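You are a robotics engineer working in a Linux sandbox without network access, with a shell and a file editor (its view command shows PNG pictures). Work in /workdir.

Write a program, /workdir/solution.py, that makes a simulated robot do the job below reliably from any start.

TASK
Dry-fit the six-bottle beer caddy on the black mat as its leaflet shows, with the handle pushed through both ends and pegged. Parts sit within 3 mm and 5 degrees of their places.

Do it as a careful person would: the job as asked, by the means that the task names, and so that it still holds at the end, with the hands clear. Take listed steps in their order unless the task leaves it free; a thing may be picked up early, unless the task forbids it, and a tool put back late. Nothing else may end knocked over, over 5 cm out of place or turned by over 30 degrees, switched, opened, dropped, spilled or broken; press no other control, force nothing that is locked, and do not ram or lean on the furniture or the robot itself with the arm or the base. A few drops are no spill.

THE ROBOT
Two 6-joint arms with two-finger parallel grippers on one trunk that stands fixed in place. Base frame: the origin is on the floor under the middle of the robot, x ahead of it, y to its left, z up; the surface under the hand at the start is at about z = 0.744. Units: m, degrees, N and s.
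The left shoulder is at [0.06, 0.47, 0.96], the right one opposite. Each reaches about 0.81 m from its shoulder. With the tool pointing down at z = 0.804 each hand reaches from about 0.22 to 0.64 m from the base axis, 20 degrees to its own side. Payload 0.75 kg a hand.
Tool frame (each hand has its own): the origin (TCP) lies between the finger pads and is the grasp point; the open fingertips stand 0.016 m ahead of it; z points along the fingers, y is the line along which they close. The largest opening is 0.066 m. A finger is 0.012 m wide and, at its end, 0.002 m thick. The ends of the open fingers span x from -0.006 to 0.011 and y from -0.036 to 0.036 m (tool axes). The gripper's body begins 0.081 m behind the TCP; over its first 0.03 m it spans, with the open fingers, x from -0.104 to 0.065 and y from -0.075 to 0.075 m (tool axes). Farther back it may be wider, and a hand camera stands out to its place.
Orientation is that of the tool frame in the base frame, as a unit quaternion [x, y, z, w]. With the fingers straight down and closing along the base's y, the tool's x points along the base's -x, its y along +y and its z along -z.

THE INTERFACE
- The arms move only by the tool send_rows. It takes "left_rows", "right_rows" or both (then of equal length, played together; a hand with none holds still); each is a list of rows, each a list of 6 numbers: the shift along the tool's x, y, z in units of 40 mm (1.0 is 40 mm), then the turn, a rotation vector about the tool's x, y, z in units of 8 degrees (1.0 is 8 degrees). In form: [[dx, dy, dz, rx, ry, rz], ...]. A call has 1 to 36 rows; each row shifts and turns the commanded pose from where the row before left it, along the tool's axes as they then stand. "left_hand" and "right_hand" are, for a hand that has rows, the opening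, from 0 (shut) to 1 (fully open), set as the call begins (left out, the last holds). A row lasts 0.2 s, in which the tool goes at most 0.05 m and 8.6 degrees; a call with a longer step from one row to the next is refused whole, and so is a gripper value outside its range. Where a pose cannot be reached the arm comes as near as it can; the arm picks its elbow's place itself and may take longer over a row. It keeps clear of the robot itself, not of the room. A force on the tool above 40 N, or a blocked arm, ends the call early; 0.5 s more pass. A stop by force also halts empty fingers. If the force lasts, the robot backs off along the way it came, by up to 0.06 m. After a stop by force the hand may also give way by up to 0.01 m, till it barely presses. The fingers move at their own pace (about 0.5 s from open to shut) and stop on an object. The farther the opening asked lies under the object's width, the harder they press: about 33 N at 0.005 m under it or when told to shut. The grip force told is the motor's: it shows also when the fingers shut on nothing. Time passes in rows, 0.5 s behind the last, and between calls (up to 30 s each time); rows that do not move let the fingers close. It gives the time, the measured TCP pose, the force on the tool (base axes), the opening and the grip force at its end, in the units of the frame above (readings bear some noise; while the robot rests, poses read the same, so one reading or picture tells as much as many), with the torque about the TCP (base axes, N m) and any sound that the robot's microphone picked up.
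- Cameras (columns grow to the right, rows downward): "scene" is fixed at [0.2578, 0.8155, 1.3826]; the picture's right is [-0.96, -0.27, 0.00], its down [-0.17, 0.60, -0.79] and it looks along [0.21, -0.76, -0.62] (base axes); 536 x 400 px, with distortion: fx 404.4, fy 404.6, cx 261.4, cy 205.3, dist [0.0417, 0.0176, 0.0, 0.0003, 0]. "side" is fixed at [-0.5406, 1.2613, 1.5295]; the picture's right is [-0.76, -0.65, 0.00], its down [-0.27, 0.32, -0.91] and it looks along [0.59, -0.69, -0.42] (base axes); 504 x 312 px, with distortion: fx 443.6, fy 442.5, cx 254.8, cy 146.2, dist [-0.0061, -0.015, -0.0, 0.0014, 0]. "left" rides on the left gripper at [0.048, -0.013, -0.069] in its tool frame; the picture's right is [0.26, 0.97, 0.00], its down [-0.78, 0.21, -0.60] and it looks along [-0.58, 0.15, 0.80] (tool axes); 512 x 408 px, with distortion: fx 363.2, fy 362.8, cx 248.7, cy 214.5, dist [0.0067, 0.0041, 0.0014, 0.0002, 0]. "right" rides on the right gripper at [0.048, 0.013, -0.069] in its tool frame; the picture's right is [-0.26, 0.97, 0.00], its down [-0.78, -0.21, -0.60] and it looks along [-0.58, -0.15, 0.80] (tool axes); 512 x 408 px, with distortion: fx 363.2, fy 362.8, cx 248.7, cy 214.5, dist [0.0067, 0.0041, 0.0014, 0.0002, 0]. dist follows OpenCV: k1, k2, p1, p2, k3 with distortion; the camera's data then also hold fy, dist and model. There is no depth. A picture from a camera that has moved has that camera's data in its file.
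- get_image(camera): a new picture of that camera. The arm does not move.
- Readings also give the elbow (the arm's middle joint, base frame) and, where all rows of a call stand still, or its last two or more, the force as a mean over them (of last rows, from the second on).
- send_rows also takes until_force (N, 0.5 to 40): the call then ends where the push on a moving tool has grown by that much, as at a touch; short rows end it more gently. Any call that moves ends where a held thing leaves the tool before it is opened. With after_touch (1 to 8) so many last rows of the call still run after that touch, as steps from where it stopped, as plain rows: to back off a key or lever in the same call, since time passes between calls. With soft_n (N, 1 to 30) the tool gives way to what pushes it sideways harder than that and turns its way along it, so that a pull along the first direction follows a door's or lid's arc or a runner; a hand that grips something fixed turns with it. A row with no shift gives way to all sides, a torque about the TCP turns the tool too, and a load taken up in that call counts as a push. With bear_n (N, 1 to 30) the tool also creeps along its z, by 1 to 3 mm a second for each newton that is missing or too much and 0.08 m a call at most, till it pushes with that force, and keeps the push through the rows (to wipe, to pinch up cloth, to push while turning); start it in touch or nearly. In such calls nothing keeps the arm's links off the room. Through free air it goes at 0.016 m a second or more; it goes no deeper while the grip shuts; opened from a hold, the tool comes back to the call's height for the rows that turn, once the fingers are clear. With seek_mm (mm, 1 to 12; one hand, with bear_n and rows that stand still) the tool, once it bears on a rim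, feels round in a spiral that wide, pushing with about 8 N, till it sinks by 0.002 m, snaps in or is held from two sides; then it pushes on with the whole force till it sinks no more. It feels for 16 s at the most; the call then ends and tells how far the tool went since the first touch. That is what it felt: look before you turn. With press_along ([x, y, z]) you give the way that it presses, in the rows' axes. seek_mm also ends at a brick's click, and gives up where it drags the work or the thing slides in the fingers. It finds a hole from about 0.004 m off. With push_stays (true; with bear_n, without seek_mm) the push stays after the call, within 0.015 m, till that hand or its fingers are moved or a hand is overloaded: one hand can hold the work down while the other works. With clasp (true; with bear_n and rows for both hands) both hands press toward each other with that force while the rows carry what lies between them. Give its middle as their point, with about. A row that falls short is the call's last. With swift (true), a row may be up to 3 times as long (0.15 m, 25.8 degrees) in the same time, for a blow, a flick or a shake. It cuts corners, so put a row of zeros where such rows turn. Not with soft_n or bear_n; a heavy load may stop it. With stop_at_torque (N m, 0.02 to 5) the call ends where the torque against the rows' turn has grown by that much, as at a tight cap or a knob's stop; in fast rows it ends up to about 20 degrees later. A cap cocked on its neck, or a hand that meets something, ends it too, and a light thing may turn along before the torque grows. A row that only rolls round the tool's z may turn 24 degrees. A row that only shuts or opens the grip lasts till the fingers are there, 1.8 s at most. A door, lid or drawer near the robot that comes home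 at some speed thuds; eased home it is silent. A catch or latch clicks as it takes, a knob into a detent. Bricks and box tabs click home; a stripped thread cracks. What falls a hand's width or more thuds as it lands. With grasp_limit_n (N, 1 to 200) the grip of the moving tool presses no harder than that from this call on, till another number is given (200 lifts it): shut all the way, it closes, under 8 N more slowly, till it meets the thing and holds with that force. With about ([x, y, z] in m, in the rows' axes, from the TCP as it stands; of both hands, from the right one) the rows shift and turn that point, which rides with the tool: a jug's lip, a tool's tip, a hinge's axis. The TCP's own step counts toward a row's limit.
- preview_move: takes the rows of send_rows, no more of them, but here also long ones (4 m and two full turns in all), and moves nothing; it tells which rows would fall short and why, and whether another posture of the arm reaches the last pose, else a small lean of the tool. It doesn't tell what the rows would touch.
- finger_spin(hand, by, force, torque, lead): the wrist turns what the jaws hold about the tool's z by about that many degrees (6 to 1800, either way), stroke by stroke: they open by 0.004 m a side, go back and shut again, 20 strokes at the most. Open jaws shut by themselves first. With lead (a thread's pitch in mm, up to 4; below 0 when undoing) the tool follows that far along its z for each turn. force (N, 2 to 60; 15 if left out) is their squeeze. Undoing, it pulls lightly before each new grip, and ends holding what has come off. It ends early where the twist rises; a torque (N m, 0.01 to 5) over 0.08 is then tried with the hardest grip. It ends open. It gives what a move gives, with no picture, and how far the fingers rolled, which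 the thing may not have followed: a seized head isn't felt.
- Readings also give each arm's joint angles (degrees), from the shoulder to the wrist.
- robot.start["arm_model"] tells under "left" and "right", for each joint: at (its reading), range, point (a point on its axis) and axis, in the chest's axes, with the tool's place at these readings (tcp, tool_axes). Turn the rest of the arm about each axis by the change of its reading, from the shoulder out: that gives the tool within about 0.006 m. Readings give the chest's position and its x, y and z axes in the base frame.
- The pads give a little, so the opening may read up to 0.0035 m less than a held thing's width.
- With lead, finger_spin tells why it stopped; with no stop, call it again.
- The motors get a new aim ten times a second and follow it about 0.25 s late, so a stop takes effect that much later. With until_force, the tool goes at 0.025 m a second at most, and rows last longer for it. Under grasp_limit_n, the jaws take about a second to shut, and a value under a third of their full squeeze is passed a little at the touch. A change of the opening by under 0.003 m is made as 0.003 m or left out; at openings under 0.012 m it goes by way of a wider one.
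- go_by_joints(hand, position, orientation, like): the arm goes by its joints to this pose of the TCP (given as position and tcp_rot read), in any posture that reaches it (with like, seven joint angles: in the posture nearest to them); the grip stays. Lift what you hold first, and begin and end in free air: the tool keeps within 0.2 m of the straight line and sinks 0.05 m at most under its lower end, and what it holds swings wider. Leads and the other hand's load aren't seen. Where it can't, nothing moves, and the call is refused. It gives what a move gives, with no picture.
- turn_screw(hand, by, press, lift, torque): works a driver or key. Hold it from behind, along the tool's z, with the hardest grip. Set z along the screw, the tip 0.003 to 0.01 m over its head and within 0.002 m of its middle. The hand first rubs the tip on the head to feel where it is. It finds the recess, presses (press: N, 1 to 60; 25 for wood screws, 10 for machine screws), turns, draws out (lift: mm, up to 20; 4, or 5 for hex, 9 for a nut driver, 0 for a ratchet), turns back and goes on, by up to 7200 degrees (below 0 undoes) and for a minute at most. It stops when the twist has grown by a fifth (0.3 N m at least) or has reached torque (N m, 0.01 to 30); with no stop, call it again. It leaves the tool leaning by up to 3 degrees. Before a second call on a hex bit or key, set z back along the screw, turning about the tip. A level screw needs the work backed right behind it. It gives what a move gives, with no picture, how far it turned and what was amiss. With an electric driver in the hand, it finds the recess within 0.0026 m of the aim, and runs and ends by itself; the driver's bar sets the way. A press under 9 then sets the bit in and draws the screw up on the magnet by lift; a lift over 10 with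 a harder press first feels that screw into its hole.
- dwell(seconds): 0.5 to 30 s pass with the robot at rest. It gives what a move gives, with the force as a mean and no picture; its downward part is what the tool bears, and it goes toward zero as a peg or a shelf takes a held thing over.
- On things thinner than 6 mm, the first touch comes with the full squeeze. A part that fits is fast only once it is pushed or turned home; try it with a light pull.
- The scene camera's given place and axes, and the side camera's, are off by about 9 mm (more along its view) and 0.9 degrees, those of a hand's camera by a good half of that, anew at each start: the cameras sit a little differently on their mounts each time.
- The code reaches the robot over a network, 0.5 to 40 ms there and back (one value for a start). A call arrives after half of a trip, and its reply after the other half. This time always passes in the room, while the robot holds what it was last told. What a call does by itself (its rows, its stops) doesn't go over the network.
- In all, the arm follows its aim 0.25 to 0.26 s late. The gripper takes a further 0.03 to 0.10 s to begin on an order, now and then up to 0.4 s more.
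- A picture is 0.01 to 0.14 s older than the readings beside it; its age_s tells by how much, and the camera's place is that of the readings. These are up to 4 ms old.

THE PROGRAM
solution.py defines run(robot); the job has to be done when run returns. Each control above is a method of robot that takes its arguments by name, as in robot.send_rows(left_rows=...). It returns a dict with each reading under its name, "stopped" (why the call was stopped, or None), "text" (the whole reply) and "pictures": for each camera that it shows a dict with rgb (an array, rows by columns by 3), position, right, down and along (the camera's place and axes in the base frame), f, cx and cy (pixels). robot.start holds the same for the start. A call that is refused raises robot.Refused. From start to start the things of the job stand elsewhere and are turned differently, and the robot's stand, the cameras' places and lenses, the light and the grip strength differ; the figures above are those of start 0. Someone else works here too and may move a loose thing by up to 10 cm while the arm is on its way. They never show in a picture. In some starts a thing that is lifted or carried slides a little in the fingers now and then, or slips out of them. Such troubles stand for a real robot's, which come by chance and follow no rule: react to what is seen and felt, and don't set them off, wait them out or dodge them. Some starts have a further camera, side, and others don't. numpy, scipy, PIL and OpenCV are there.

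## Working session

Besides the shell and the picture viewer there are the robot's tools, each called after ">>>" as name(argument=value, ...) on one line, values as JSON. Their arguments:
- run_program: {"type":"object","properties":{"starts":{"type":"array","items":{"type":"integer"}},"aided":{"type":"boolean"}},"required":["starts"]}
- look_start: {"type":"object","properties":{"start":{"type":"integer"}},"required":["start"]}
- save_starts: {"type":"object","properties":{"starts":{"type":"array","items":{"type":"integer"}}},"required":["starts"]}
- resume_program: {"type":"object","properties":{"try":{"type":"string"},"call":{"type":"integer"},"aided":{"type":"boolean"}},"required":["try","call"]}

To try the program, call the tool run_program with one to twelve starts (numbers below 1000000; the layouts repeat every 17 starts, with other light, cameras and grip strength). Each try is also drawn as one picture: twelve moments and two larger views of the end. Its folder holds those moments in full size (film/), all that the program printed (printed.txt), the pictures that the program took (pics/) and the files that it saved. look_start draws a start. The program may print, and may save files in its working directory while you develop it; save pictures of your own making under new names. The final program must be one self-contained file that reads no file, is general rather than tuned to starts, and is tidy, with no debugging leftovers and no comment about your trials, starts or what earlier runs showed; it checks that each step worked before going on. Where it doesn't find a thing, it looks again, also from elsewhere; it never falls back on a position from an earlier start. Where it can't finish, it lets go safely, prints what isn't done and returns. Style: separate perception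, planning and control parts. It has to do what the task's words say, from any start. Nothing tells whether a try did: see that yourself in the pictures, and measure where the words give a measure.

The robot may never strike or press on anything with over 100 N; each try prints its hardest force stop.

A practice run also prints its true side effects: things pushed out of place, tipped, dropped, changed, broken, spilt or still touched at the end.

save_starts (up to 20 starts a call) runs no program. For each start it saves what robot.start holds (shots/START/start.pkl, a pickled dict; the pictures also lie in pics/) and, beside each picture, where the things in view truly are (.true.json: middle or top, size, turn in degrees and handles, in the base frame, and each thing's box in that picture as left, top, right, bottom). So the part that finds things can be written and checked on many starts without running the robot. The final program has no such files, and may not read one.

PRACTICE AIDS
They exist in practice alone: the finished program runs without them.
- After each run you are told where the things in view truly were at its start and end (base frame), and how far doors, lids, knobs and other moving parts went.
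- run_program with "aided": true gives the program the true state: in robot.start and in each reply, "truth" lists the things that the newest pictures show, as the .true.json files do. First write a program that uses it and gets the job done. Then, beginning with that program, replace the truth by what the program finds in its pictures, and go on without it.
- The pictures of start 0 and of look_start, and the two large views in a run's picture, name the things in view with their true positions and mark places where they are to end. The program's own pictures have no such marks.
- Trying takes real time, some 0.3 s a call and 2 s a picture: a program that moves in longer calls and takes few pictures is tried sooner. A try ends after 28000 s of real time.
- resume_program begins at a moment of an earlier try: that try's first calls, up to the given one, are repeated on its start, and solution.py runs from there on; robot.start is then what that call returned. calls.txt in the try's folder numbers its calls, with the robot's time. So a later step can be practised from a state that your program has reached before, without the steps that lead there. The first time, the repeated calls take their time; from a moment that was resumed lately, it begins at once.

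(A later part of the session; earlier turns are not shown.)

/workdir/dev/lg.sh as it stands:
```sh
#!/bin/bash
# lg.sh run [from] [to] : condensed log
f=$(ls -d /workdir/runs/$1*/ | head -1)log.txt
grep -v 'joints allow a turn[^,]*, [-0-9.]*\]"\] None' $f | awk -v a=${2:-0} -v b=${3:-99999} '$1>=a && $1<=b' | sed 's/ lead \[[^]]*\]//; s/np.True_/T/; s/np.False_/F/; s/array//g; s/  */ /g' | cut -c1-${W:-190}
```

```bash
cd /workdir && W=200 dev/lg.sh 058_start191 261 345
```

```text
 261 297 look -> left floor0 401/0.49 end_panel1 840/0.51 short_divider0 73/0.55 pale_slat0 276/0.61
 261 297 fit -> (([-0.5, -0.3, 0. , -0.3, 0.1, 0.2]), 'floor', ([ 0.1, -0.1, 0.6, 0.2, 0.1, -3.6]))
 261 297 adopt -> ('pale_slat0', T, ([-0.5, -0.3, 0. , -0.3, 0.1, 0.2]))
 261 297 CHECKPOINT 8 pale slat 261
 261 299 plan -> [('left', 2.4)]
 261 299 take pale_slat1 left c[0. 0. 7.] tilt 23 head 179 q[ 20. 40. 89. 7. 73. -164.] cost 2.4
 262 302 travel -> 3 corners q[ 19. 37. 76. 7. 88. -163.] left err [ 0.4 -0.5 2.6] 0.4 F [18. -6. -4.] w 65.8
 263 303 look -> left red_slat0 404/0.62 red_slat1 832/0.67 pale_slat1 654/0.68 pale_slat2 611/0.77 pale_slat3 367/0.80 top_rail1 265/0.63
 264 304 glide -> left err [-0.9 -0.8 -1.6] 0.3 F [ 3. -2. 4.] w 20.0
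 265 306 look -> left red_slat1 251/0.35 pale_slat1 951/0.55 pale_slat2 514/0.71
 266 306 glide -> left err [-0.3 -1.4 -1.8] 0.3 F [ 4. -1. 6.] w 20.0
 266 306 settle [-0.4 -1.4 -1.7 0.2 0.1 -0.3]
 267 307 settle -> [ 0.3 -0.4 -0.4 0.2 -0. -0.3]
 268 307 take -> [-0.4 0. 0.2 -0. 0. 0. ]
 269 308 glide -> left err [ 0.6 0.9 -0.3] 0.2 F [ 0. 0. -9.] w 10.7
 269 308 plan -> [('left', 4.9)]
 269 308 fit pale_slat1 fitting 1.5 left c[-0. -0. 7.] tilt 22 head -94 q[ 43. 58. 43. 19. 65. -57.] cost 4.9
 270 310 travel -> 5 corners q[ 42. 54. 32. 18. 79. -53.] left err [-2.5 1.4 -0. ] 0.6 F [-5. 5. 2.] w 10.7
 270 310 line_up 
 270 311 best -> right promise 1.21
 272 314 travel -> 4 corners q[ 20. 45. 97. 104. 93. -12.] right err [1.1 1.9 0.7] 0.2 F [2. 1. 4.] w 66.0
 273 315 look -> right floor0 310/0.71 end_panel0 669/0.63 end_panel1 1023/0.46 long_divider0 85/0.66 short_divider0 274/0.63 short_divider1 337/0.63 red_slat0 321/0.60 red_slat1 245/0.54 pale_slat1 8
 274 316 glide -> left err [-1.2 0.2 -4.9] 0.8 F [-17. 15. -3.] w 10.7
 275 317 look -> right floor0 310/0.71 end_panel0 623/0.63 end_panel1 987/0.46 long_divider0 209/0.55 short_divider0 147/0.57 short_divider1 349/0.60 red_slat0 333/0.62 red_slat1 245/0.54 pale_slat1 8
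 275 317 settle [ 0.5 1.6 4.9 0.7 -0.5 -0.1]
 278 318 settle -> [ 0.5 0.8 1.9 0.4 -0.3 0.2]
 279 319 look -> right floor0 309/0.61 end_panel0 633/0.59 end_panel1 1006/0.46 long_divider0 132/0.42 short_divider0 147/0.57 short_divider1 325/0.58 red_slat0 344/0.56 red_slat1 256/0.50 pale_slat1 
 279 319 settle [ 0.7 0.7 1.9 0.5 -0.3 0.3]
 279 319 settle -> [ 0.7 0.7 1.9 0.5 -0.3 0.3]
 279 319 line_up -> doubt 0.67
 279 319 stroke 
 280 323 glide -> left err [ 1.3 -1.7 10.5] 0.7 F [ 2. -2. 8.] w 10.7
 281 325 look -> right floor0 308/0.69 end_panel0 517/0.63 end_panel1 836/0.49 long_divider0 281/0.48 short_divider0 199/0.52 short_divider1 370/0.57 red_slat0 344/0.62 red_slat1 264/0.50 pale_slat1 7
 281 325 remainder -> 22.6 of 7.5 astray 2.7 off [ 1.1 1. 10.8 -0.3 -6.2 0.8]
 281 325 stroke -> False
 282 326 glide -> left err [ 3. -5.1 12.4] 1.9 F [ 1. -0. 3.] w 10.7
 283 327 glide -> left err [-1.1 -1.1 0.2] 0.9 F [ 7. -6. 0.] w 10.7
 283 327 line_up 
 283 328 best -> right promise 0.99
 284 330 look -> right floor0 307/0.71 end_panel0 663/0.61 end_panel1 1049/0.47 short_divider0 182/0.61 short_divider1 303/0.61 red_slat0 344/0.61 red_slat1 264/0.51 pale_slat1 891/0.56 pale_slat2 452
 284 330 line_up TROUBLE the pale slat has shifted too far in the fingers
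 284 330 back_out 
 285 331 glide -> left err [-2.5 3.1 16.1] 1.7 F [-4. 4. -1.] w 10.7
 287 332 grip -> left F [-5. 5. -1.] w 40.8
 288 332 glide -> left err [ 1. -0.6 1.1] 0.5 F [ 24. -22. 4.] w 40.8
 288 332 fit TROUBLE the pale slat has shifted too far in the fingers
 288 332 recover 
 288 332 inspect pale_slat1 trust [0. 0.]
 288 333 best -> left promise 1.33
 290 334 travel -> 3 corners q[ 56. 28. 69. -14. 65. 5.] left err [-1.4 -1.4 1.6] 0.6 F [ 11. -20. 2.] w 65.8
 291 335 regain -> ('pale_slat1', False)
 291 335 regain -> ('long_divider0', False)
 291 335 look -> left floor0 495/0.55 end_panel0 1394/0.61 end_panel1 312/0.30 long_divider0 167/0.14! short_divider0 339/0.43 short_divider1 355/0.60 pale_slat1 1403/0.05! top_rail0 409/0.61 top_rail
 291 335 inspect -> trust [-1. -0.31]
 291 335 seek pale_slat1
 291 335 inspect pale_slat1 trust [0. 0.]
 291 336 best -> left promise 0.75
 292 337 travel -> 3 corners q[ 46. 39. 85. -49. 80. -91.] left err [-0.1 -1. -1.6] 0.1 F [ 1. -1. 2.] w 65.8
 293 338 regain -> ('pale_slat1', False)
 293 338 look -> left red_slat0 70/0.56 red_slat1 567/0.80 pale_slat1 1392/0.01! pale_slat2 965/0.72 pale_slat3 517/0.76 peg1 267/0.58
 293 338 inspect -> trust [-1. -1.]
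 294 339 look -> scene floor0 126/0.15! end_panel0 219/0.39 end_panel1 243/0.42 long_divider0 100/0.47 short_divider0 98/0.34! short_divider1 143/0.53 red_slat0 187/0.31 red_slat1 68/0.22 pale_slat0 7
 295 340 look -> side floor0 224/0.30 end_panel0 195/0.38 end_panel1 478/0.40 red_slat0 304/0.46 red_slat1 444/0.53 pale_slat2 403/0.55 pale_slat3 569/0.51 top_rail0 129/0.47 top_rail1 196/0.42 handle
 295 343 best -> [480. 3. 780.] x[-0.1 -0.99 0.06] z[ 0.01 -0.06 -1. ] score 179 wit 1 [(136, 495), (0, 0), (18, 80), (3, 41)]
 295 343 inspect pale_slat1 trust [0. 0.]
 295 344 best -> left promise 1.06
 296 346 travel -> 3 corners q[ 74. 45. 70. -64. 62. -131.] left err [-2.8 -0.3 -1.9] 0.3 F [-4. 14. 3.] w 65.8
 297 346 look -> left floor0 1049/0.64 end_panel0 419/0.40 end_panel1 588/0.44 long_divider0 466/0.66 short_divider0 432/0.57 short_divider1 592/0.49 red_slat0 438/0.75 red_slat1 207/0.81 pale_slat0 1
 297 346 inspect -> trust [0. 0.]
 297 349 best -> [479. 4. 782.] x[-0.1 -0.99 0.04] z[ 0.01 -0.04 -1. ] score 422 wit 2 [(134, 496), (0, 0), (16, 82), (2, 44), (231, 846)]
 297 349 adopt -> ('pale_slat1', F, ([-1.1, 2.7, -3. , 0.6, -2.5, -2.1]))
 297 349 adopt -> ('pale_slat1', F, ([ -1.1, 2.7, -55. , 0.6, -2.5, -2.1]))
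 297 349 inspect pale_slat1 trust [0. 0.]
 297 349 best -> left promise 0.87
 298 351 regain -> ('top_rail0', True)
 298 351 look -> left floor0 1049/0.25 end_panel0 350/0.46 end_panel1 554/0.37 long_divider0 466/0.35 short_divider0 325/0.71 short_divider1 487/0.49 red_slat0 438/0.72 red_slat1 207/0.86 pale_slat0 1
 298 351 inspect -> trust [3. 0.75]
 298 351 inspect pale_slat1 trust [3. 0.75]
 298 351 best -> left promise 1.03
 299 352 travel -> 2 corners q[ 53. 43. 61. -26. 48. -153.] left err [ 3.2 2.2 -2.1] 0.3 F [-1. 0. -5.] w 65.8
 300 353 regain -> ('pale_slat1', True)
 300 353 look -> left floor0 605/0.52! end_panel0 236/0.57 end_panel1 532/0.51 long_divider0 895/0.69 short_divider0 617/0.74 short_divider1 797/0.72 pale_slat0 349/0.64 pale_slat1 1157/0.63 top_rail0
 300 353 inspect -> trust [0.5 0.5]
 300 353 inspect pale_slat1 trust [0.5 0.5]
 300 353 best -> left promise 1.21
 301 354 travel -> 2 corners q[ 67. 42. 71. -59. 64. -58.] left err [-1.8 -2. -0.4] 0.5 F [ 9. -20. -5.] w 65.8
 302 355 regain -> ('pale_slat1', False)
 302 355 regain -> ('long_divider0', False)
 302 356 look -> left floor0 975/0.45 end_panel0 785/0.59 end_panel1 183/0.44 long_divider0 610/0.48! short_divider0 588/0.64 short_divider1 403/0.61 pale_slat0 403/0.64! pale_slat1 1153/-0.14! top_ra
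 302 356 inspect -> trust [-1. 0.45]
 302 356 sweep 683
 303 357 travel -> 3 corners q[ 78. 50. 55. -63. 22. -160.] left err [ 0.5 -0.5 0. ] 0.3 F [-3. 18. 4.] w 65.8
 304 358 regain -> ('end_panel0', False)
 304 358 look -> left floor0 236/0.62 end_panel0 210/0.17! top_rail0 83/0.62 handle0 63/0.65
 304 362 best -> [330. 23. 768.] x[ 0.04 -1. -0. ] z[-1. -0.04 0.02] score 156 wit 2 [(0, 0), (0, 0), (-29, 134), (1, 70), (74, 314), (79, 314), (0, 0), (26, 242), (0, 0)]
 304 362 inspect pale_slat1 trust [0. 0.]
 304 362 best -> left promise 0.71
 306 366 travel -> 3 corners q[ 47. 55. 40. 24. 108. 2.] left err [ 2.9 -1.4 -0.8] 0.3 F [-15. 17. -2.] w 65.8
 307 367 look -> left floor0 321/0.69 top_rail0 1093/0.64 top_rail1 1125/0.70 handle0 601/0.66
 307 367 inspect -> trust [0. 0.]
 307 372 best -> [329. 46. 768.] x[-0.06 1. 0. ] z[-0.99 -0.06 -0.12] score 110 wit 2 [(0, 0), (0, 0), (-30, 140), (-5, 59), (78, 414), (97, 413), (0, 0), (0, 252), (0, 0), (-50, 1348)]
 307 372 inspect pale_slat1 trust [0. 0.]
 307 373 best -> left promise 0.79
 308 374 travel -> 2 corners q[63. 22. 97. 3. 57. 36.] left err [-1.3 -2.5 1.5] 0.5 F [ 7. -14. -3.] w 65.8
 309 376 regain -> ('long_divider0', False)
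 309 376 look -> left floor0 671/0.30 end_panel0 290/0.57 end_panel1 196/0.36 short_divider0 148/0.12! short_divider1 154/0.19 red_slat0 347/0.64 top_rail0 999/0.52 top_rail1 867/0.66 handle0 468/0.66
 309 376 inspect -> trust [0. 0.]
 309 381 best -> [393. -3. 744.] x[-0.01 1. 0. ] z[0.99 0.01 0.1 ] score 139 wit 1 [(6, 160), (0, 0), (-18, 105), (-4, 27), (69, 641), (36, 621), (-10, 114), (43, 279), (0, 0), (102, 586), (-5, 31)]
 309 381 inspect pale_slat1 trust [0. 0.]
 309 382 best -> right promise 0.96
 310 384 travel -> 3 corners q[ 42. 29. 92. 49. 34. 117.] right err [-2.1 -3.3 -0.2] 0.1 F [-8. -8. 2.] w 66.0
 311 385 look -> right floor0 779/0.55 end_panel0 165/0.30 short_divider1 78/0.14! red_slat0 173/0.66 top_rail0 1163/0.68 top_rail1 1502/0.65 handle0 357/0.68
 311 385 inspect -> trust [0. 0.]
 311 391 best -> [394. -2. 744.] x[-0.01 1. 0. ] z[0.99 0.01 0.1 ] score 155 wit 1 [(10, 160), (0, 0), (-19, 113), (-3, 26), (57, 626), (18, 601), (-3, 114), (49, 273), (0, 0), (133, 590), (-5, 31), (
 311 391 inspect pale_slat1 trust [0. 0.]
 311 391 best -> right promise 2.24
 313 395 travel -> 3 corners q[ 39. 16. 115. 23. 21. -135.] right err [-0.2 1.7 -0.3] 0.3 F [-7. -6. 3.] w 66.0
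 314 396 look -> right floor0 523/0.57 end_panel0 744/0.58 end_panel1 411/0.27 short_divider0 225/0.62 short_divider1 228/0.34 red_slat0 188/0.61 top_rail0 808/0.70 top_rail1 1174/0.65 handle0 478/0.5
 314 396 inspect -> trust [0. 0.]
 314 403 best -> [394. -2. 744.] x[-0. 1. 0.] z[0.99 0. 0.11] score 184 wit 1 [(8, 160), (0, 0), (-18, 110), (-3, 27), (59, 637), (4, 623), (0, 114), (56, 273), (0, 0), (147, 591), (-6, 35), (12, 497)
 314 403 inspect pale_slat1 trust [0. 0.]
 314 404 best -> right promise 1.69
 315 407 travel -> 2 corners q[ 51. 13. 123. 66. 25. 3.] right err [ 0.8 -1.2 2.9] 0.4 F [ 7. 7. -6.] w 66.0
 316 407 look -> right floor0 761/0.48 end_panel0 151/0.50 end_panel1 502/0.46 long_divider0 390/0.59 short_divider0 341/0.39 short_divider1 470/0.36 red_slat0 226/0.69 red_slat1 141/0.60 pale_slat2 8
 316 407 inspect -> trust [0. 0.]
 316 416 best -> [394. -2. 744.] x[-0. 1. 0.] z[0.99 0. 0.11] score 157 wit 1 [(8, 160), (0, 0), (-18, 111), (-3, 27), (60, 629), (8, 611), (0, 114), (56, 273), (0, 0), (149, 590), (-5, 31), (12, 497)
 316 416 sweep 380
 317 418 travel -> 2 corners q[ 14. 21. 95. -10. 50. -72.] left err [ 2.3 0.8 -5.2] 0.7 F [14. -4. -1.] w 65.8
 318 419 look -> left floor0 450/0.54 end_panel1 205/0.47 red_slat0 378/0.75 red_slat1 407/0.68 pale_slat0 64/0.46 pale_slat2 409/0.63 pale_slat3 633/0.73 peg0 79/0.53 peg1 145/0.66
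 318 426 best -> [394. 47. 743.] x[-0. 1. 0.] z[1. 0. 0.01] score 152 wit 1 [(0, 0), (0, 0), (-12, 83), (-1, 46), (-10, 470), (-5, 455), (16, 133), (82, 345), (0, 0), (78, 568), (-9, 43), (59, 359), (
 318 426 inspect pale_slat1 trust [0. 0.]
 318 427 best -> left promise 0.82
 319 430 travel -> 4 corners q[ 39. 36. 76. 22. 75. -17.] left err [-2.2 -1.7 1.9] 0.4 F [-9. 9. 1.] w 65.8
 320 431 look -> left floor0 596/0.61 end_panel0 625/0.48 short_divider0 289/0.22 short_divider1 331/0.17! red_slat0 165/0.73 top_rail0 1311/0.65 top_rail1 861/0.72 handle0 248/0.61
 320 431 inspect -> trust [0. 0.]
 320 441 best -> [394. 47. 743.] x[-0. 1. 0.] z[1. 0. 0.01] score 166 wit 1 [(0, 0), (0, 0), (-13, 84), (-1, 44), (-9, 470), (-5, 455), (17, 133), (76, 345), (0, 0), (80, 568), (-9, 43), (60, 359), (2
 320 441 inspect pale_slat1 trust [0. 0.]
 320 442 best -> left promise 0.95
 321 444 travel -> 2 corners q[ 63. 17. 101. 8. 47. 87.] left err [-0.9 -1. 0.6] 0.4 F [ 7. -14. -3.] w 65.8
 322 445 look -> left floor0 436/0.54 end_panel1 359/0.46 short_divider1 277/0.28 red_slat0 593/0.70 red_slat1 273/0.70 top_rail0 720/0.60 top_rail1 1254/0.57 handle0 511/0.62
 322 445 inspect -> trust [0. 0.]
 322 455 best -> [305. -12. 743.] x[-0. 1. -0.] z[-1. -0. 0.02] score 167 wit 2 [(0, 0), (0, 0), (-8, 42), (5, 26), (80, 140), (69, 140), (0, 0), (0, 8), (0, 0), (166, 791), (27, 212), (-67, 576), (-1
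 322 455 inspect pale_slat1 trust [0. 0.]
 322 455 best -> right promise 0.91
 323 458 travel -> 2 corners q[ 47. 32. 89. 31. 39. 145.] right err [ 0.4 -0.6 1.2] 0.3 F [-8. -8. 1.] w 66.0
 324 459 regain -> ('pale_slat1', False)
 324 459 look -> right floor0 178/0.50 pale_slat1 493/0.10! top_rail0 584/0.72 top_rail1 1587/0.66 handle0 649/0.62
 324 459 inspect -> trust [-1. -1.]
 324 459 sweep 301
 325 461 travel -> 2 corners q[ 40. 20. 100. -3. 81. 94.] left err [ 0.8 -0.1 -1.6] 0.2 F [-5. 5. 0.] w 65.8
 326 462 look -> left red_slat1 190/0.79 pale_slat2 792/0.71 pale_slat3 931/0.78
 326 471 best -> [333. 35. 751.] x[ 0.01 -1. -0.02] z[0.88 0. 0.48] score 62 wit 1 [(0, 0), (-31, 144), (0, 50), (25, 252), (20, 252), (0, 0), (12, 106), (0, 0), (54, 988), (-28, 748), (41, 748), (67,
 326 471 inspect pale_slat1 trust [0. 0.]
 326 471 best -> left promise 0.84
 328 475 travel -> 2 corners q[ 49. 26. 95. 12. 59. -13.] left err [-0.1 0.5 -0.4] 0.4 F [-8. 10. 1.] w 65.8
 329 476 look -> left floor0 449/0.53 end_panel0 138/0.42 short_divider0 107/0.01! short_divider1 145/-0.04! red_slat0 332/0.72 top_rail0 863/0.63 top_rail1 1387/0.58 handle0 436/0.64
 329 476 inspect -> trust [0. 0.]
 329 486 best -> [272. 23. 746.] x[ 0.07 -1. 0.01] z[0.98 0.07 0.2 ] score 173 wit 1 [(16, 159), (-8, 132), (0, 0), (0, 0), (0, 0), (0, 0), (0, 0), (-34, 312), (0, 781), (-8, 143), (-12, 244), (109, 6
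 329 486 inspect pale_slat1 trust [0. 0.]
 329 487 best -> left promise 0.94
 330 489 travel -> 3 corners q[ 40. 33. 90. 39. 79. -36.] left err [1.2 0.9 0. ] 0.5 F [-10. 9. 2.] w 65.8
 331 490 look -> left top_rail0 369/0.57 top_rail1 842/0.56 handle0 588/0.58
 331 490 inspect -> trust [0. 0.]
 331 502 best -> [334. -52. 749.] x[ 0.02 -1. 0.03] z[0.92 0.03 0.39] score 112 wit 2 [(-25, 120), (0, 46), (32, 235), (26, 234), (0, 0), (22, 114), (-50, 251), (90, 658), (-54, 449), (85, 471), (94, 
 331 502 inspect pale_slat1 trust [0. 0.]
 331 503 best -> right promise 0.79
 333 506 travel -> 3 corners q[59. 27. 92. 16. 50. 89.] right err [ 1.6 -1.7 -0.3] 0.4 F [-5. -9. 2.] w 66.0
 334 507 regain -> ('pale_slat1', False)
 334 507 look -> right floor0 456/0.53 end_panel0 143/0.51 short_divider0 88/-0.01! pale_slat1 739/-0.02! top_rail0 871/0.63 top_rail1 985/0.67 handle0 658/0.55
 334 507 inspect -> trust [-1. -0.89]
 334 507 sweep 222
 335 508 travel -> 3 corners q[28. 23. 82. 67. 41. 59.] left err [1.4 0.4 0.4] 0.1 F [17. -8. -1.] w 65.8
 336 509 look -> left floor0 406/0.57 end_panel0 1201/0.57 end_panel1 509/0.79 long_divider0 520/0.56 short_divider0 357/0.48 short_divider1 338/0.55 pale_slat0 476/0.63 top_rail0 415/0.49
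 336 509 inspect pale_slat1 trust [0. 0.]
 336 510 best -> left promise 0.76
 337 511 travel -> 3 corners q[ 37. 34. 79. 43. 59. 118.] left err [-0.1 2.1 -1.7] 0.3 F [-3. 3. 4.] w 65.8
 338 511 regain -> ('pale_slat1', False)
 338 512 look -> left floor0 258/0.52 red_slat0 163/0.61 pale_slat1 1253/0.08! top_rail0 1164/0.64 top_rail1 832/0.63 handle0 423/0.61
 338 512 inspect -> trust [-1. -0.96]
 338 512 seek -> (True, '[473. 7. 914.] x[-0.06 -1. 0.03] z[-0.02 0.03 1. ]')
 338 514 plan -> [('left', 0.5), ('right', 5.1)]
 338 514 take pale_slat2 left c[-18. 0. 7.] tilt 8 head 2 q[ 20. 21. 123. -6. 30. -155.] cost 0.5
 340 517 travel -> 3 corners q[ 21. 7. 122. -4. 44. -156.] left err [ 0.7 -0. 2.1] 0.1 F [11. -5. -2.] w 65.8
 341 518 look -> left red_slat0 107/0.55 red_slat1 439/0.59 pale_slat2 810/0.73 pale_slat3 767/0.70
 342 518 glide -> left err [-2.1 0.3 -1. ] 0.4 F [ 1. -1. 5.] w 20.0
 343 519 look -> left pale_slat2 1199/0.61 pale_slat3 500/0.70
 344 519 glide -> left err [-1.3 -1. -1.7] 0.4 F [-8. 4. 4.] w 20.0
 344 519 settle [ 1.6 -1. -1.5 -0.1 0.4 0. ]
 345 520 settle -> [-1.5 -0.8 0.9 0. -0.3 -0. ]
```

```bash
cd /workdir && wc -l src/* && cat src/m_work.py
```

```text
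   124 src/a_math.py
   236 src/b_shape.py
   118 src/bb_robot.py
   133 src/bc_kit.py
   194 src/c_view.py
   361 src/d_belief.py
   306 src/e_track.py
   204 src/f_find.py
   150 src/g_space.py
   278 src/h_fit.py
   314 src/i_grip.py
   133 src/j_look.py
   178 src/k_drive.py
   169 src/l_crew.py
   396 src/m_work.py
   184 src/n_job.py
  3478 total


# ---------------------------------------------------------------- control: taking, handing over and fitting a part

class Handling:
    """Brings one part into one place."""

    SLIDE = spread((0.7, 0.2, 0.7), (0.4, 1.2, 0.4))  # how a part may shift between the pads when it is pushed

    def __init__(self, crew, part):
        self.crew, self.world, self.part, self.planner = crew, crew.world, part, Planner(crew.world, part)

    @property
    def pads(self):
        return self.part.parent.pose @ frame(place=PAD)

    @property
    def held(self):
        return isinstance(self.part.parent, Hand)

    def look(self, hand):
        return self.crew.look(hand.name, self.part)

    def way_off(self, hand, grip, width):
        """A straight way of the fingers off the part, as tool poses in its axes, and how wide they can open on it."""
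        pose, others = self.part.pose, [Space.arm_of(self.world.other(hand), margin=0)]
        lines, _ = self.planner.exits(self.planner.space(hand, width, others), (pose @ grip)[None], grip[None], Planner.GRACE)
        tools = np.array([pose @ grip, *lines[0]])
        widths = width + np.array([0, 6, 12, 20]) * MM
        room = np.array([(self.planner.space(hand, each, others).clearance(hand.linkage.joints(tools), 8 * MM).min(),
                          hand.linkage.hand(each + SPARE).at(tools).clearance(self.part.boxes, 3 * MM).min()) for each in widths])
        return inv(pose) @ lines[0], widths[np.all(room >= room[0] - 0.5 * MM, 1)][-1] + SPARE

    def approach(self, hold):
        """Brings the open hand before the part and looks. Gives the way in, or None if the part is not where that led."""
        part, hand = self.part, hold.hand
        line, opening = self.way_off(hand, hold.grip, hold.width)
        aim = part.pose @ hold.grip
        q = hand.linkage.joints(part.pose @ line[-1])
        wide = self.crew.space(hand, FULL_OPEN, []).clearance(q) > 15 * MM
        self.crew.go(hand, q, FULL_OPEN if wide else opening, np.array([aim, part.pose @ line[1]]))
        part.trust = np.minimum(part.trust, 0.5)
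        self.look(hand)
        if part.trust[0] < 0.5 or part.sureness < 0:
            raise Trouble(f"the {part.kind.name} is not where it was")
        space = self.planner.space(hand, hold.width)
        free = space.reach(part.pose @ np.array([hold.grip, *line]), MM)[1] > -2 * Planner.GRACE
        return (line, opening) if free and norm(gap(aim, part.pose @ hold.grip) / spread(20, 15)) < 1 else None

    def take(self, hold):
        """Shuts a hand on the part, wherever that rests or is held. Tells whether the plan still held."""
        part, hand, drive = self.part, hold.hand, self.crew.drives[hold.hand]
        way = self.approach(hold)
        if way is None:
            return False
        line, opening = way
        tools = part.pose @ line
        try:
            drive.glide(tools[-2::-1], 12 * MM, opening)
            at = part.pose @ hold.grip @ frame(place=PAD)
            if Question(self.world, part, (hand, at, spread(1.0, 1.5))).doubt() > 1:
                self.look(hand)
            drive.glide([part.pose @ hold.grip], 5 * MM)
            drive.settle(part.pose @ hold.grip, at, spread((1.5, 1.5, 1), 1.5), 3)
            drive.clasp(hold.fitting.squeeze if hold.fitting else FULL_SQUEEZE)
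            if not max(hold.width - 4.5 * MM, EMPTY) < hand.opening < hold.width + 2.5 * MM:
                raise Trouble(f"the fingers missed the {part.kind.name}")
        except Trouble:
            part.trust[:] = 0
            drive.grip(opening)
            drive.glide(tools[1:], 12 * MM)
            raise
        if part.parent is self.world.bench:
            part.rest = part.value
        part.attach(hand)
        part.disturb(spread((0.5, 4, 0.5), (3, 0.7, 3)), self.pads)
        misses = gap(np.eye(4), inv(self.pads) @ hand.pose @ inv(hold.grip) @ inv(part.pose) @ self.pads)
        part.constrain(hand, self.pads, misses, spread((np.inf, 0.4, np.inf), (1, np.inf, 1)))
        return True

    def pick(self, hold):
        if self.take(hold) and not self.planner.begun:
            poses = hold.way[-2::-1] @ inv(hold.way[-1]) @ self.part.pose
            if self.part.boxes.clearance(CADDY.at(self.world.floor.pose), 0) < 0:
                self.withdraw(poses)
            else:
                self.move(poses, 10 * MM)
            self.part.disturb(self.SLIDE, self.pads)

    def carry(self, pose, further=()):
        hand = self.part.parent
        self.crew.go(hand, hand.linkage.joints(pose @ inv(self.part.value)), further=[each @ inv(self.part.value) for each in further])

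    def leave(self, hand, width):
        """Opens the fingers and draws them off the part. If they are wedged in a gap, they are first lifted out of that."""
        drive, (line, opening) = self.crew.drives[hand], self.way_off(hand, inv(self.part.pose) @ hand.pose, width)
        start = hand.pose
        for again in (True, True, True, True, False):
            drive.grip(opening)
            if hand.opening > opening - 2 * MM:
                break
            drive.grip(hand.opening - 3.2 * MM)
            if self.held or not again:
                break
            drive.glide([moved(hand.pose, 4 * MM * EZ)], 2 * MM, free=False)
        drive.glide(moved(self.part.pose @ line[:3], max(hand.pose[2, 3] - start[2, 3], 0) * EZ), 12 * MM)

    def hand_over(self, giver, taker):
        self.carry(taker.pose, [taker.pose])
        if self.take(taker):
            self.leave(giver.hand, giver.width)
            self.part.disturb(self.SLIDE, self.pads)

    def release(self):
        """Leaves the part loose where it is; it may tip a little."""
        hand = self.part.parent
        self.part.attach(self.world.bench)
        self.leave(hand, hand.opening + 2 * MM)
        self.part.trust[:] = 0
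        self.part.disturb(spread((1.5, 1, 2), (1, 3.5, 1.5)))

    def lay_down(self, pose):
        self.carry(moved(pose, 0.06 * EZ))
        self.move([moved(pose, -2 * MM * EZ)], 5 * MM, free=False)
        self.release()

    def put_down(self):
        if self.part.kind is HANDLE and threaded(self.world):
            return self.release()
        hand = self.part.parent
        cost, pose = self.planner.resting_place(Hold(hand, inv(self.part.value), hand.opening + 2 * MM))
        if not np.isfinite(cost):
            raise NoWay(f"there is no room to put the {self.part.kind.name} down")
        return self.lay_down(pose)

    def move(self, poses, pace, free=True):
        self.crew.drives[self.part.parent].glide(np.array(poses) @ inv(self.part.value), pace, free=free)
        self.swivel()

    def thrust(self, poses, ahead):
        """Goes through poses, but never aims far ahead of the part, so that a jam builds up little force."""
        for pose in poses:
            before = np.inf
            while (distance := norm(gap(self.part.pose, pose)[:3])) > ahead:
                if before - distance < 4 * MM:
                    return
                self.move([blend(self.part.pose, pose, ahead / distance)], 6 * MM, free=False)
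                before = distance
            self.move([pose], 6 * MM, free=False)

    def withdraw(self, poses):
        """Draws the part back through poses. If it sticks, it is left where it is, to be taken anew."""
        self.thrust(poses, Fitting.ahead)
        self.jostle()
        if norm(gap(self.part.pose, poses[-1])[:3]) > 12 * MM:
            self.abandon()
            raise Trouble(f"the {self.part.kind.name} has stuck")

    def abandon(self):
        self.crew.drives[self.part.parent].relax()
        self.release()

    def swivel(self):
        """A part that is held lightly while it is in a joint turns between the pads as the joint leads it."""
        if self.planner.begun:
            fitting = self.planner.fittings[0]
            support, point = fitting.mates[0]
            joint = fitting.seat() @ frame(place=point)
            self.part.disturb(spread((1, 0.2, 0.3), (0.3, 1.5, 1.5)), frame(self.part.pose[:3, :3], self.pads[:3, 3]))
            misses = np.r_[local(self.part.pose, joint[:3, 3]) + 0.4 * MM * EZ, np.zeros(3)]
            self.part.constrain(support, joint, misses, spread((np.inf, 0.6, 0.6), np.inf))

    def question(self, fitting, stage):
        support, point = fitting.mates[stage.mate]
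        at, ignored = fitting.seat(stage.mate) @ frame(place=point), np.full(3, np.inf)
        return Question(self.world, self.part, (support, at, np.r_[stage.tolerance[:3], ignored]),
                        (self.world.floor, at, np.r_[ignored, stage.tolerance[3:]]))

    def watch(self, fitting, stage, used):
        """Brings the idle hand's camera to where it will see the start of a stage best, out of the part's way."""
        hand, grip = self.part.parent, inv(self.part.value)
        room = self.crew.sweep(hand, np.array([hand.pose, *fitting.outline() @ grip]))
        with supposing(self.world, hand, hand.linkage.joints(fitting.seat(stage.mate) @ stage.path[0] @ grip)):
            q = self.crew.post(self.world.other(hand), self.question(fitting, stage), room, used)
        self.crew.stand(self.world.other(hand), q)

    def sight(self, fitting, stage):
        """Looks, if need be from several sides, until the part and the caddy are both plainly seen."""
        part, watcher, used = self.part, self.world.other(self.part.parent), []
        part.trust[:] = 0
        for _ in range(4):
            self.watch(fitting, stage, used)
            sighting = self.look(watcher)
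            if min(sighting.evidence[part].support[0], sighting.total(self.world.family(self.world.floor)).support[0]) > 0.3:
                for eye in (watcher, part.parent):
                    if part.sureness < 1:
                        self.look(eye)
                if part.sureness >= 1:
                    return
            used.append(sighting.camera.pose[:3, 3])
            part.disturb(self.SLIDE * 3, self.pads)
        raise Trouble(f"the {part.kind.name} or the caddy is not seen where it should be")

    def line_up(self, fitting, stage):
        """Brings the part to the start of a stage, as exactly as that needs."""
        hand, watcher = self.part.parent, self.world.other(self.part.parent)
        self.sight(fitting, stage)
        if self.part.rolled:
            raise Trouble("the handle's bores face sideways")
        if not np.isfinite(self.planner.present_cost([fitting], np.eye(4)[None], 3 * Planner.GRACE)[0]):
            raise Trouble(f"the {self.part.kind.name} has shifted too far in the fingers")
        if norm(fitting.sockets()[0] - fitting.mates[0][1]) > fitting.leeway:
            raise Trouble(f"the {fitting.mates[0][0].kind.name} has shifted")
        self.move([fitting.seat(stage.mate) @ stage.path[0]], 8 * MM)
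        for eye in (watcher, hand):
            if self.question(fitting, stage).doubt() > 1:
                self.look(eye)
        if self.part.sureness < 1 or self.question(fitting, stage).doubt() > 1.7:
            with suppress(NoWay):
                self.watch(fitting, stage, [self.world.cameras[watcher.name].pose[:3, 3]])
            self.look(watcher)
        for again in (True, True, False):
            at, before = self.question(fitting, stage).terms[0][1], hand.pose
            self.crew.drives[hand].settle(fitting.seat(stage.mate) @ stage.path[0] @ inv(self.part.value), at, stage.tolerance * 1.2)
            self.swivel()
            if not again or norm(apply(hand.pose @ inv(before), at[:3, 3]) - at[:3, 3]) < 1.5 * MM:
                return
            self.look(watcher)

    def remainder(self, fitting, stage):
        """Looks how far the part has stayed short of the end of a stage, and how far it has gone astray."""
        self.part.disturb(self.SLIDE, self.pads)
        self.jostle()
        sighting = self.look(self.world.other(self.part.parent))
        if sighting.total(self.world.family(self.world.floor)).support[0] < 0.15:
            raise Trouble("the caddy has been pushed out of place")
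        joints = np.array([point for _, point in fitting.mates])
        points = np.clip(local(stage.path[-1], joints), self.part.shape.low, self.part.shape.high)
        misses = apply(stage.path[-1], points) - local(fitting.seat(stage.mate), apply(self.part.pose, points))
        return np.max(misses @ stage.way), norm(np.cross(misses, stage.way)).max()

    def stroke(self, fitting, stage):
        """Moves the part along a stage's path, and presses on where the joint guides it. Tells whether it got there."""
        guided, drive = stage.tolerance is None, self.crew.drives[self.part.parent]
        poses = fitting.seat(stage.mate) @ np.array(stage.path[1:])
        if guided:
            self.thrust(poses, fitting.ahead)
        else:
            self.move(poses, 2 * MM, free=False)
        short, astray = self.remainder(fitting, stage)
        for limit in np.array([14, 9, 5] * guided) * MM:
            if stage.slack < abs(short) < limit and astray < stage.play:
                push = fitting.seat(stage.mate)[:3, :3] @ stage.way * np.clip(short, -5 * MM, 5 * MM)
                drive.send([moved(drive.aim, push * share) for share in (0.5, 1, 1)])
                short, astray = self.remainder(fitting, stage)
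        return short < max(stage.slack, 2 * MM) and astray < 1.5 * stage.play

    def jostle(self):
        """Allows for what a touch may have done to the caddy."""
        self.world.floor.disturb(spread((0.3, 0.3, 0), (0, 0, 0.15)))
        leans = {PANEL: 0.7, LONG: 0.3 if self.world.fitted(SHORT) else 2}
        for part in self.world.fitted():
            if part is not self.world.floor:
                part.disturb(spread((2.5 if part.kind in SLIDING else 0.1, 0.1, 0.1), (leans.get(part.kind, 0.3), 0.05, 0.05)))
                if part is not self.part:
                    part.confine()

    def tip_up(self, hand, seat, width):
        """Leads a leaning part upright between the loosened fingers, until it stays so."""
        part, drive, beyond = self.part, self.crew.drives[hand], 0.0
        point = local(part.pose, apply(hand.pose, PAD)) * [1, 0, 1]
        for _ in range(6):
            lean = local(seat, apply(part.pose, point))[1]
            if abs(lean) < 3 * MM:
                return
            beyond -= np.sign(lean) * 2 * MM
            drive.grip(width + 7 * MM)
            drive.glide([moved(hand.pose, apply(seat, point + beyond * EY) - apply(hand.pose, PAD))], 3 * MM)
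            drive.grip(width + 22 * MM)
            part.reset(seat, spread(0.5, (7, 0.3, 0.4)))
            self.look(self.world.other(hand))

    def drag(self, hand, target):
        """Takes the floor by one end and brings that end to where it is in the target pose."""
        floor, drive = self.part, self.crew.drives[hand]
        holds = self.planner.holds(hand, self.planner.options(hand, floor.pose[None]))
        if not holds:
            return
        hold = min(holds.values(), key=lambda each: each.cost)
        end = apply(hold.grip, PAD)
        if norm((apply(floor.pose, end) - apply(target, end))[:2]) < 1.5 * MM:
            return
        if not self.take(hold):
            return
        along = np.sign(end[0]) * (apply(target, end) - apply(floor.pose, end * [-1.05, 1, 1]))
        turn = about(apply(floor.pose, end), rz(np.arctan2(along[1], along[0]) - heading(floor.pose)))
        height, tool = floor.pose[2, 3], moved(turn @ hand.pose, (apply(target, end) - apply(floor.pose, end)) * [1, 1, 0])
        drive.glide([moved(hand.pose, 5 * MM * EZ), moved(tool, 5 * MM * EZ)], 2 * MM, free=False)
        for _ in range(3):
            miss = (tool[:3, 3] - hand.pose[:3, 3]) * [1, 1, 0]
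            if norm(miss) > 0.8 * MM:
                drive.send([moved(drive.aim, miss * share) for share in (0.5, 1, 1)])
        drive.glide([tool], 2 * MM, free=False)
        floor.attach(self.world.bench)
        floor.reset(frame(rz(heading(floor.pose)), (*floor.pose[:2, 3], height)), spread((2, 2, 0.3), (0.1, 0.1, 1)))
        self.leave(hand, hold.width)
        self.crew.ask(hand, Question(self.world, floor, (self.world.mat, floor.pose, spread(1, 0.3))))

    def attempt(self, fitting, numbers, wiggle):
        """Lines the part up for some stages and goes through them, or else back to their start."""
        self.line_up(fitting, fitting.stages(wiggle)[numbers[0]])
        stages = [fitting.stages(wiggle)[number] for number in numbers]
        for done, stage in enumerate(stages):
            if not self.stroke(fitting, stage):
                starts = [fitting.seat(each.mate) @ each.path[0] for each in stages[done::-1]]
                self.withdraw([*starts[:-1], moved(starts[-1], -4 * MM * fitting.seat()[:3, :3] @ stage.way)])
                return False
        return True

    def insert(self, fitting):
        stages = fitting.stages(0)
        starts = [number for number, stage in enumerate(stages) if stage.tolerance is not None]
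        for numbers in map(range, starts, starts[1:] + [len(stages)]):
            if not any(self.attempt(fitting, numbers, wiggle) for wiggle in (2, 2.5, 3, 3.5)):
                raise Trouble(f"the {self.part.kind.name} does not go in")

    def back_out(self, fitting):
        for _ in range(3):
            with suppress(Trouble):
                return self.withdraw(fitting.way_to(self.part.pose)[0][-2::-1]) if self.held else None
        if self.held:
            self.abandon()

    def leave_seated(self, hold):
        part, fitting = self.part, hold.fitting
        part.attach(self.world.floor)
        part.place, part.trust[:] = fitting.place, 0
        try:
            if part.kind is LONG:
                self.tip_up(hold.hand, fitting.seat(), hold.width)
            self.leave(hold.hand, hold.width)
        finally:
            self.see_seated(fitting, self.world.other(hold.hand))

    def see_seated(self, fitting, watcher):
        """Looks whether the part has slid home or has stuck where it was let go."""
        part, last = self.part, self.part.value
        self.jostle()
        seat = inv(self.world.floor.pose) @ fitting.seat()
        seat = seat @ shift(x=local(seat, last[:3, 3])[0] * (part.kind in SLIDING))
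        for value in (seat, last):
            part.reset(self.world.floor.pose @ value, spread((1.5 if part.kind in SLIDING else 0.5, 0.5, 0.5), (1.5, 0.3, 0.4)))
            if not self.look(watcher).evidence[part].against:
                return
            part.trust[:] = 0
        part.reset(self.world.floor.pose @ seat, spread((1, 1, 2), 1.5))

    def fit(self, hold):
        part, fitting = self.part, hold.fitting
        part.relabel(inv(hold.twin))
        outline = fitting.outline()
        if fitting.begun:
            self.move(outline[:1], 6 * MM, free=False)
        else:
            self.carry(outline[0], outline[1::2])
        try:
            self.insert(fitting)
        except Trouble:
            if not fitting.begun:
                self.back_out(fitting)
            elif part.rolled and self.held:
                self.abandon()
            raise
        if fitting.halfway:
            self.release()
            self.look(self.world.other(hold.hand))
        else:
            self.leave_seated(hold)

    def run(self, fittings, place):
        for _ in range(14):
            if self.part.rolled:
                self.part.relabel(ROLL)
                self.part.bored *= -1
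            holds = self.planner.plan(fittings(self.world, place))
            if self.part.parent is not holds[0].hand:
                self.pick(holds[0])
            elif len(holds) > 1:
                self.hand_over(*holds)
            elif holds[0].fitting:
                self.fit(holds[0])
            else:
                self.lay_down(holds[0].pose)
            if self.part.place is not None:
                return
        raise NoWay(f"no good grip was found on the {self.part.kind.name}")
```

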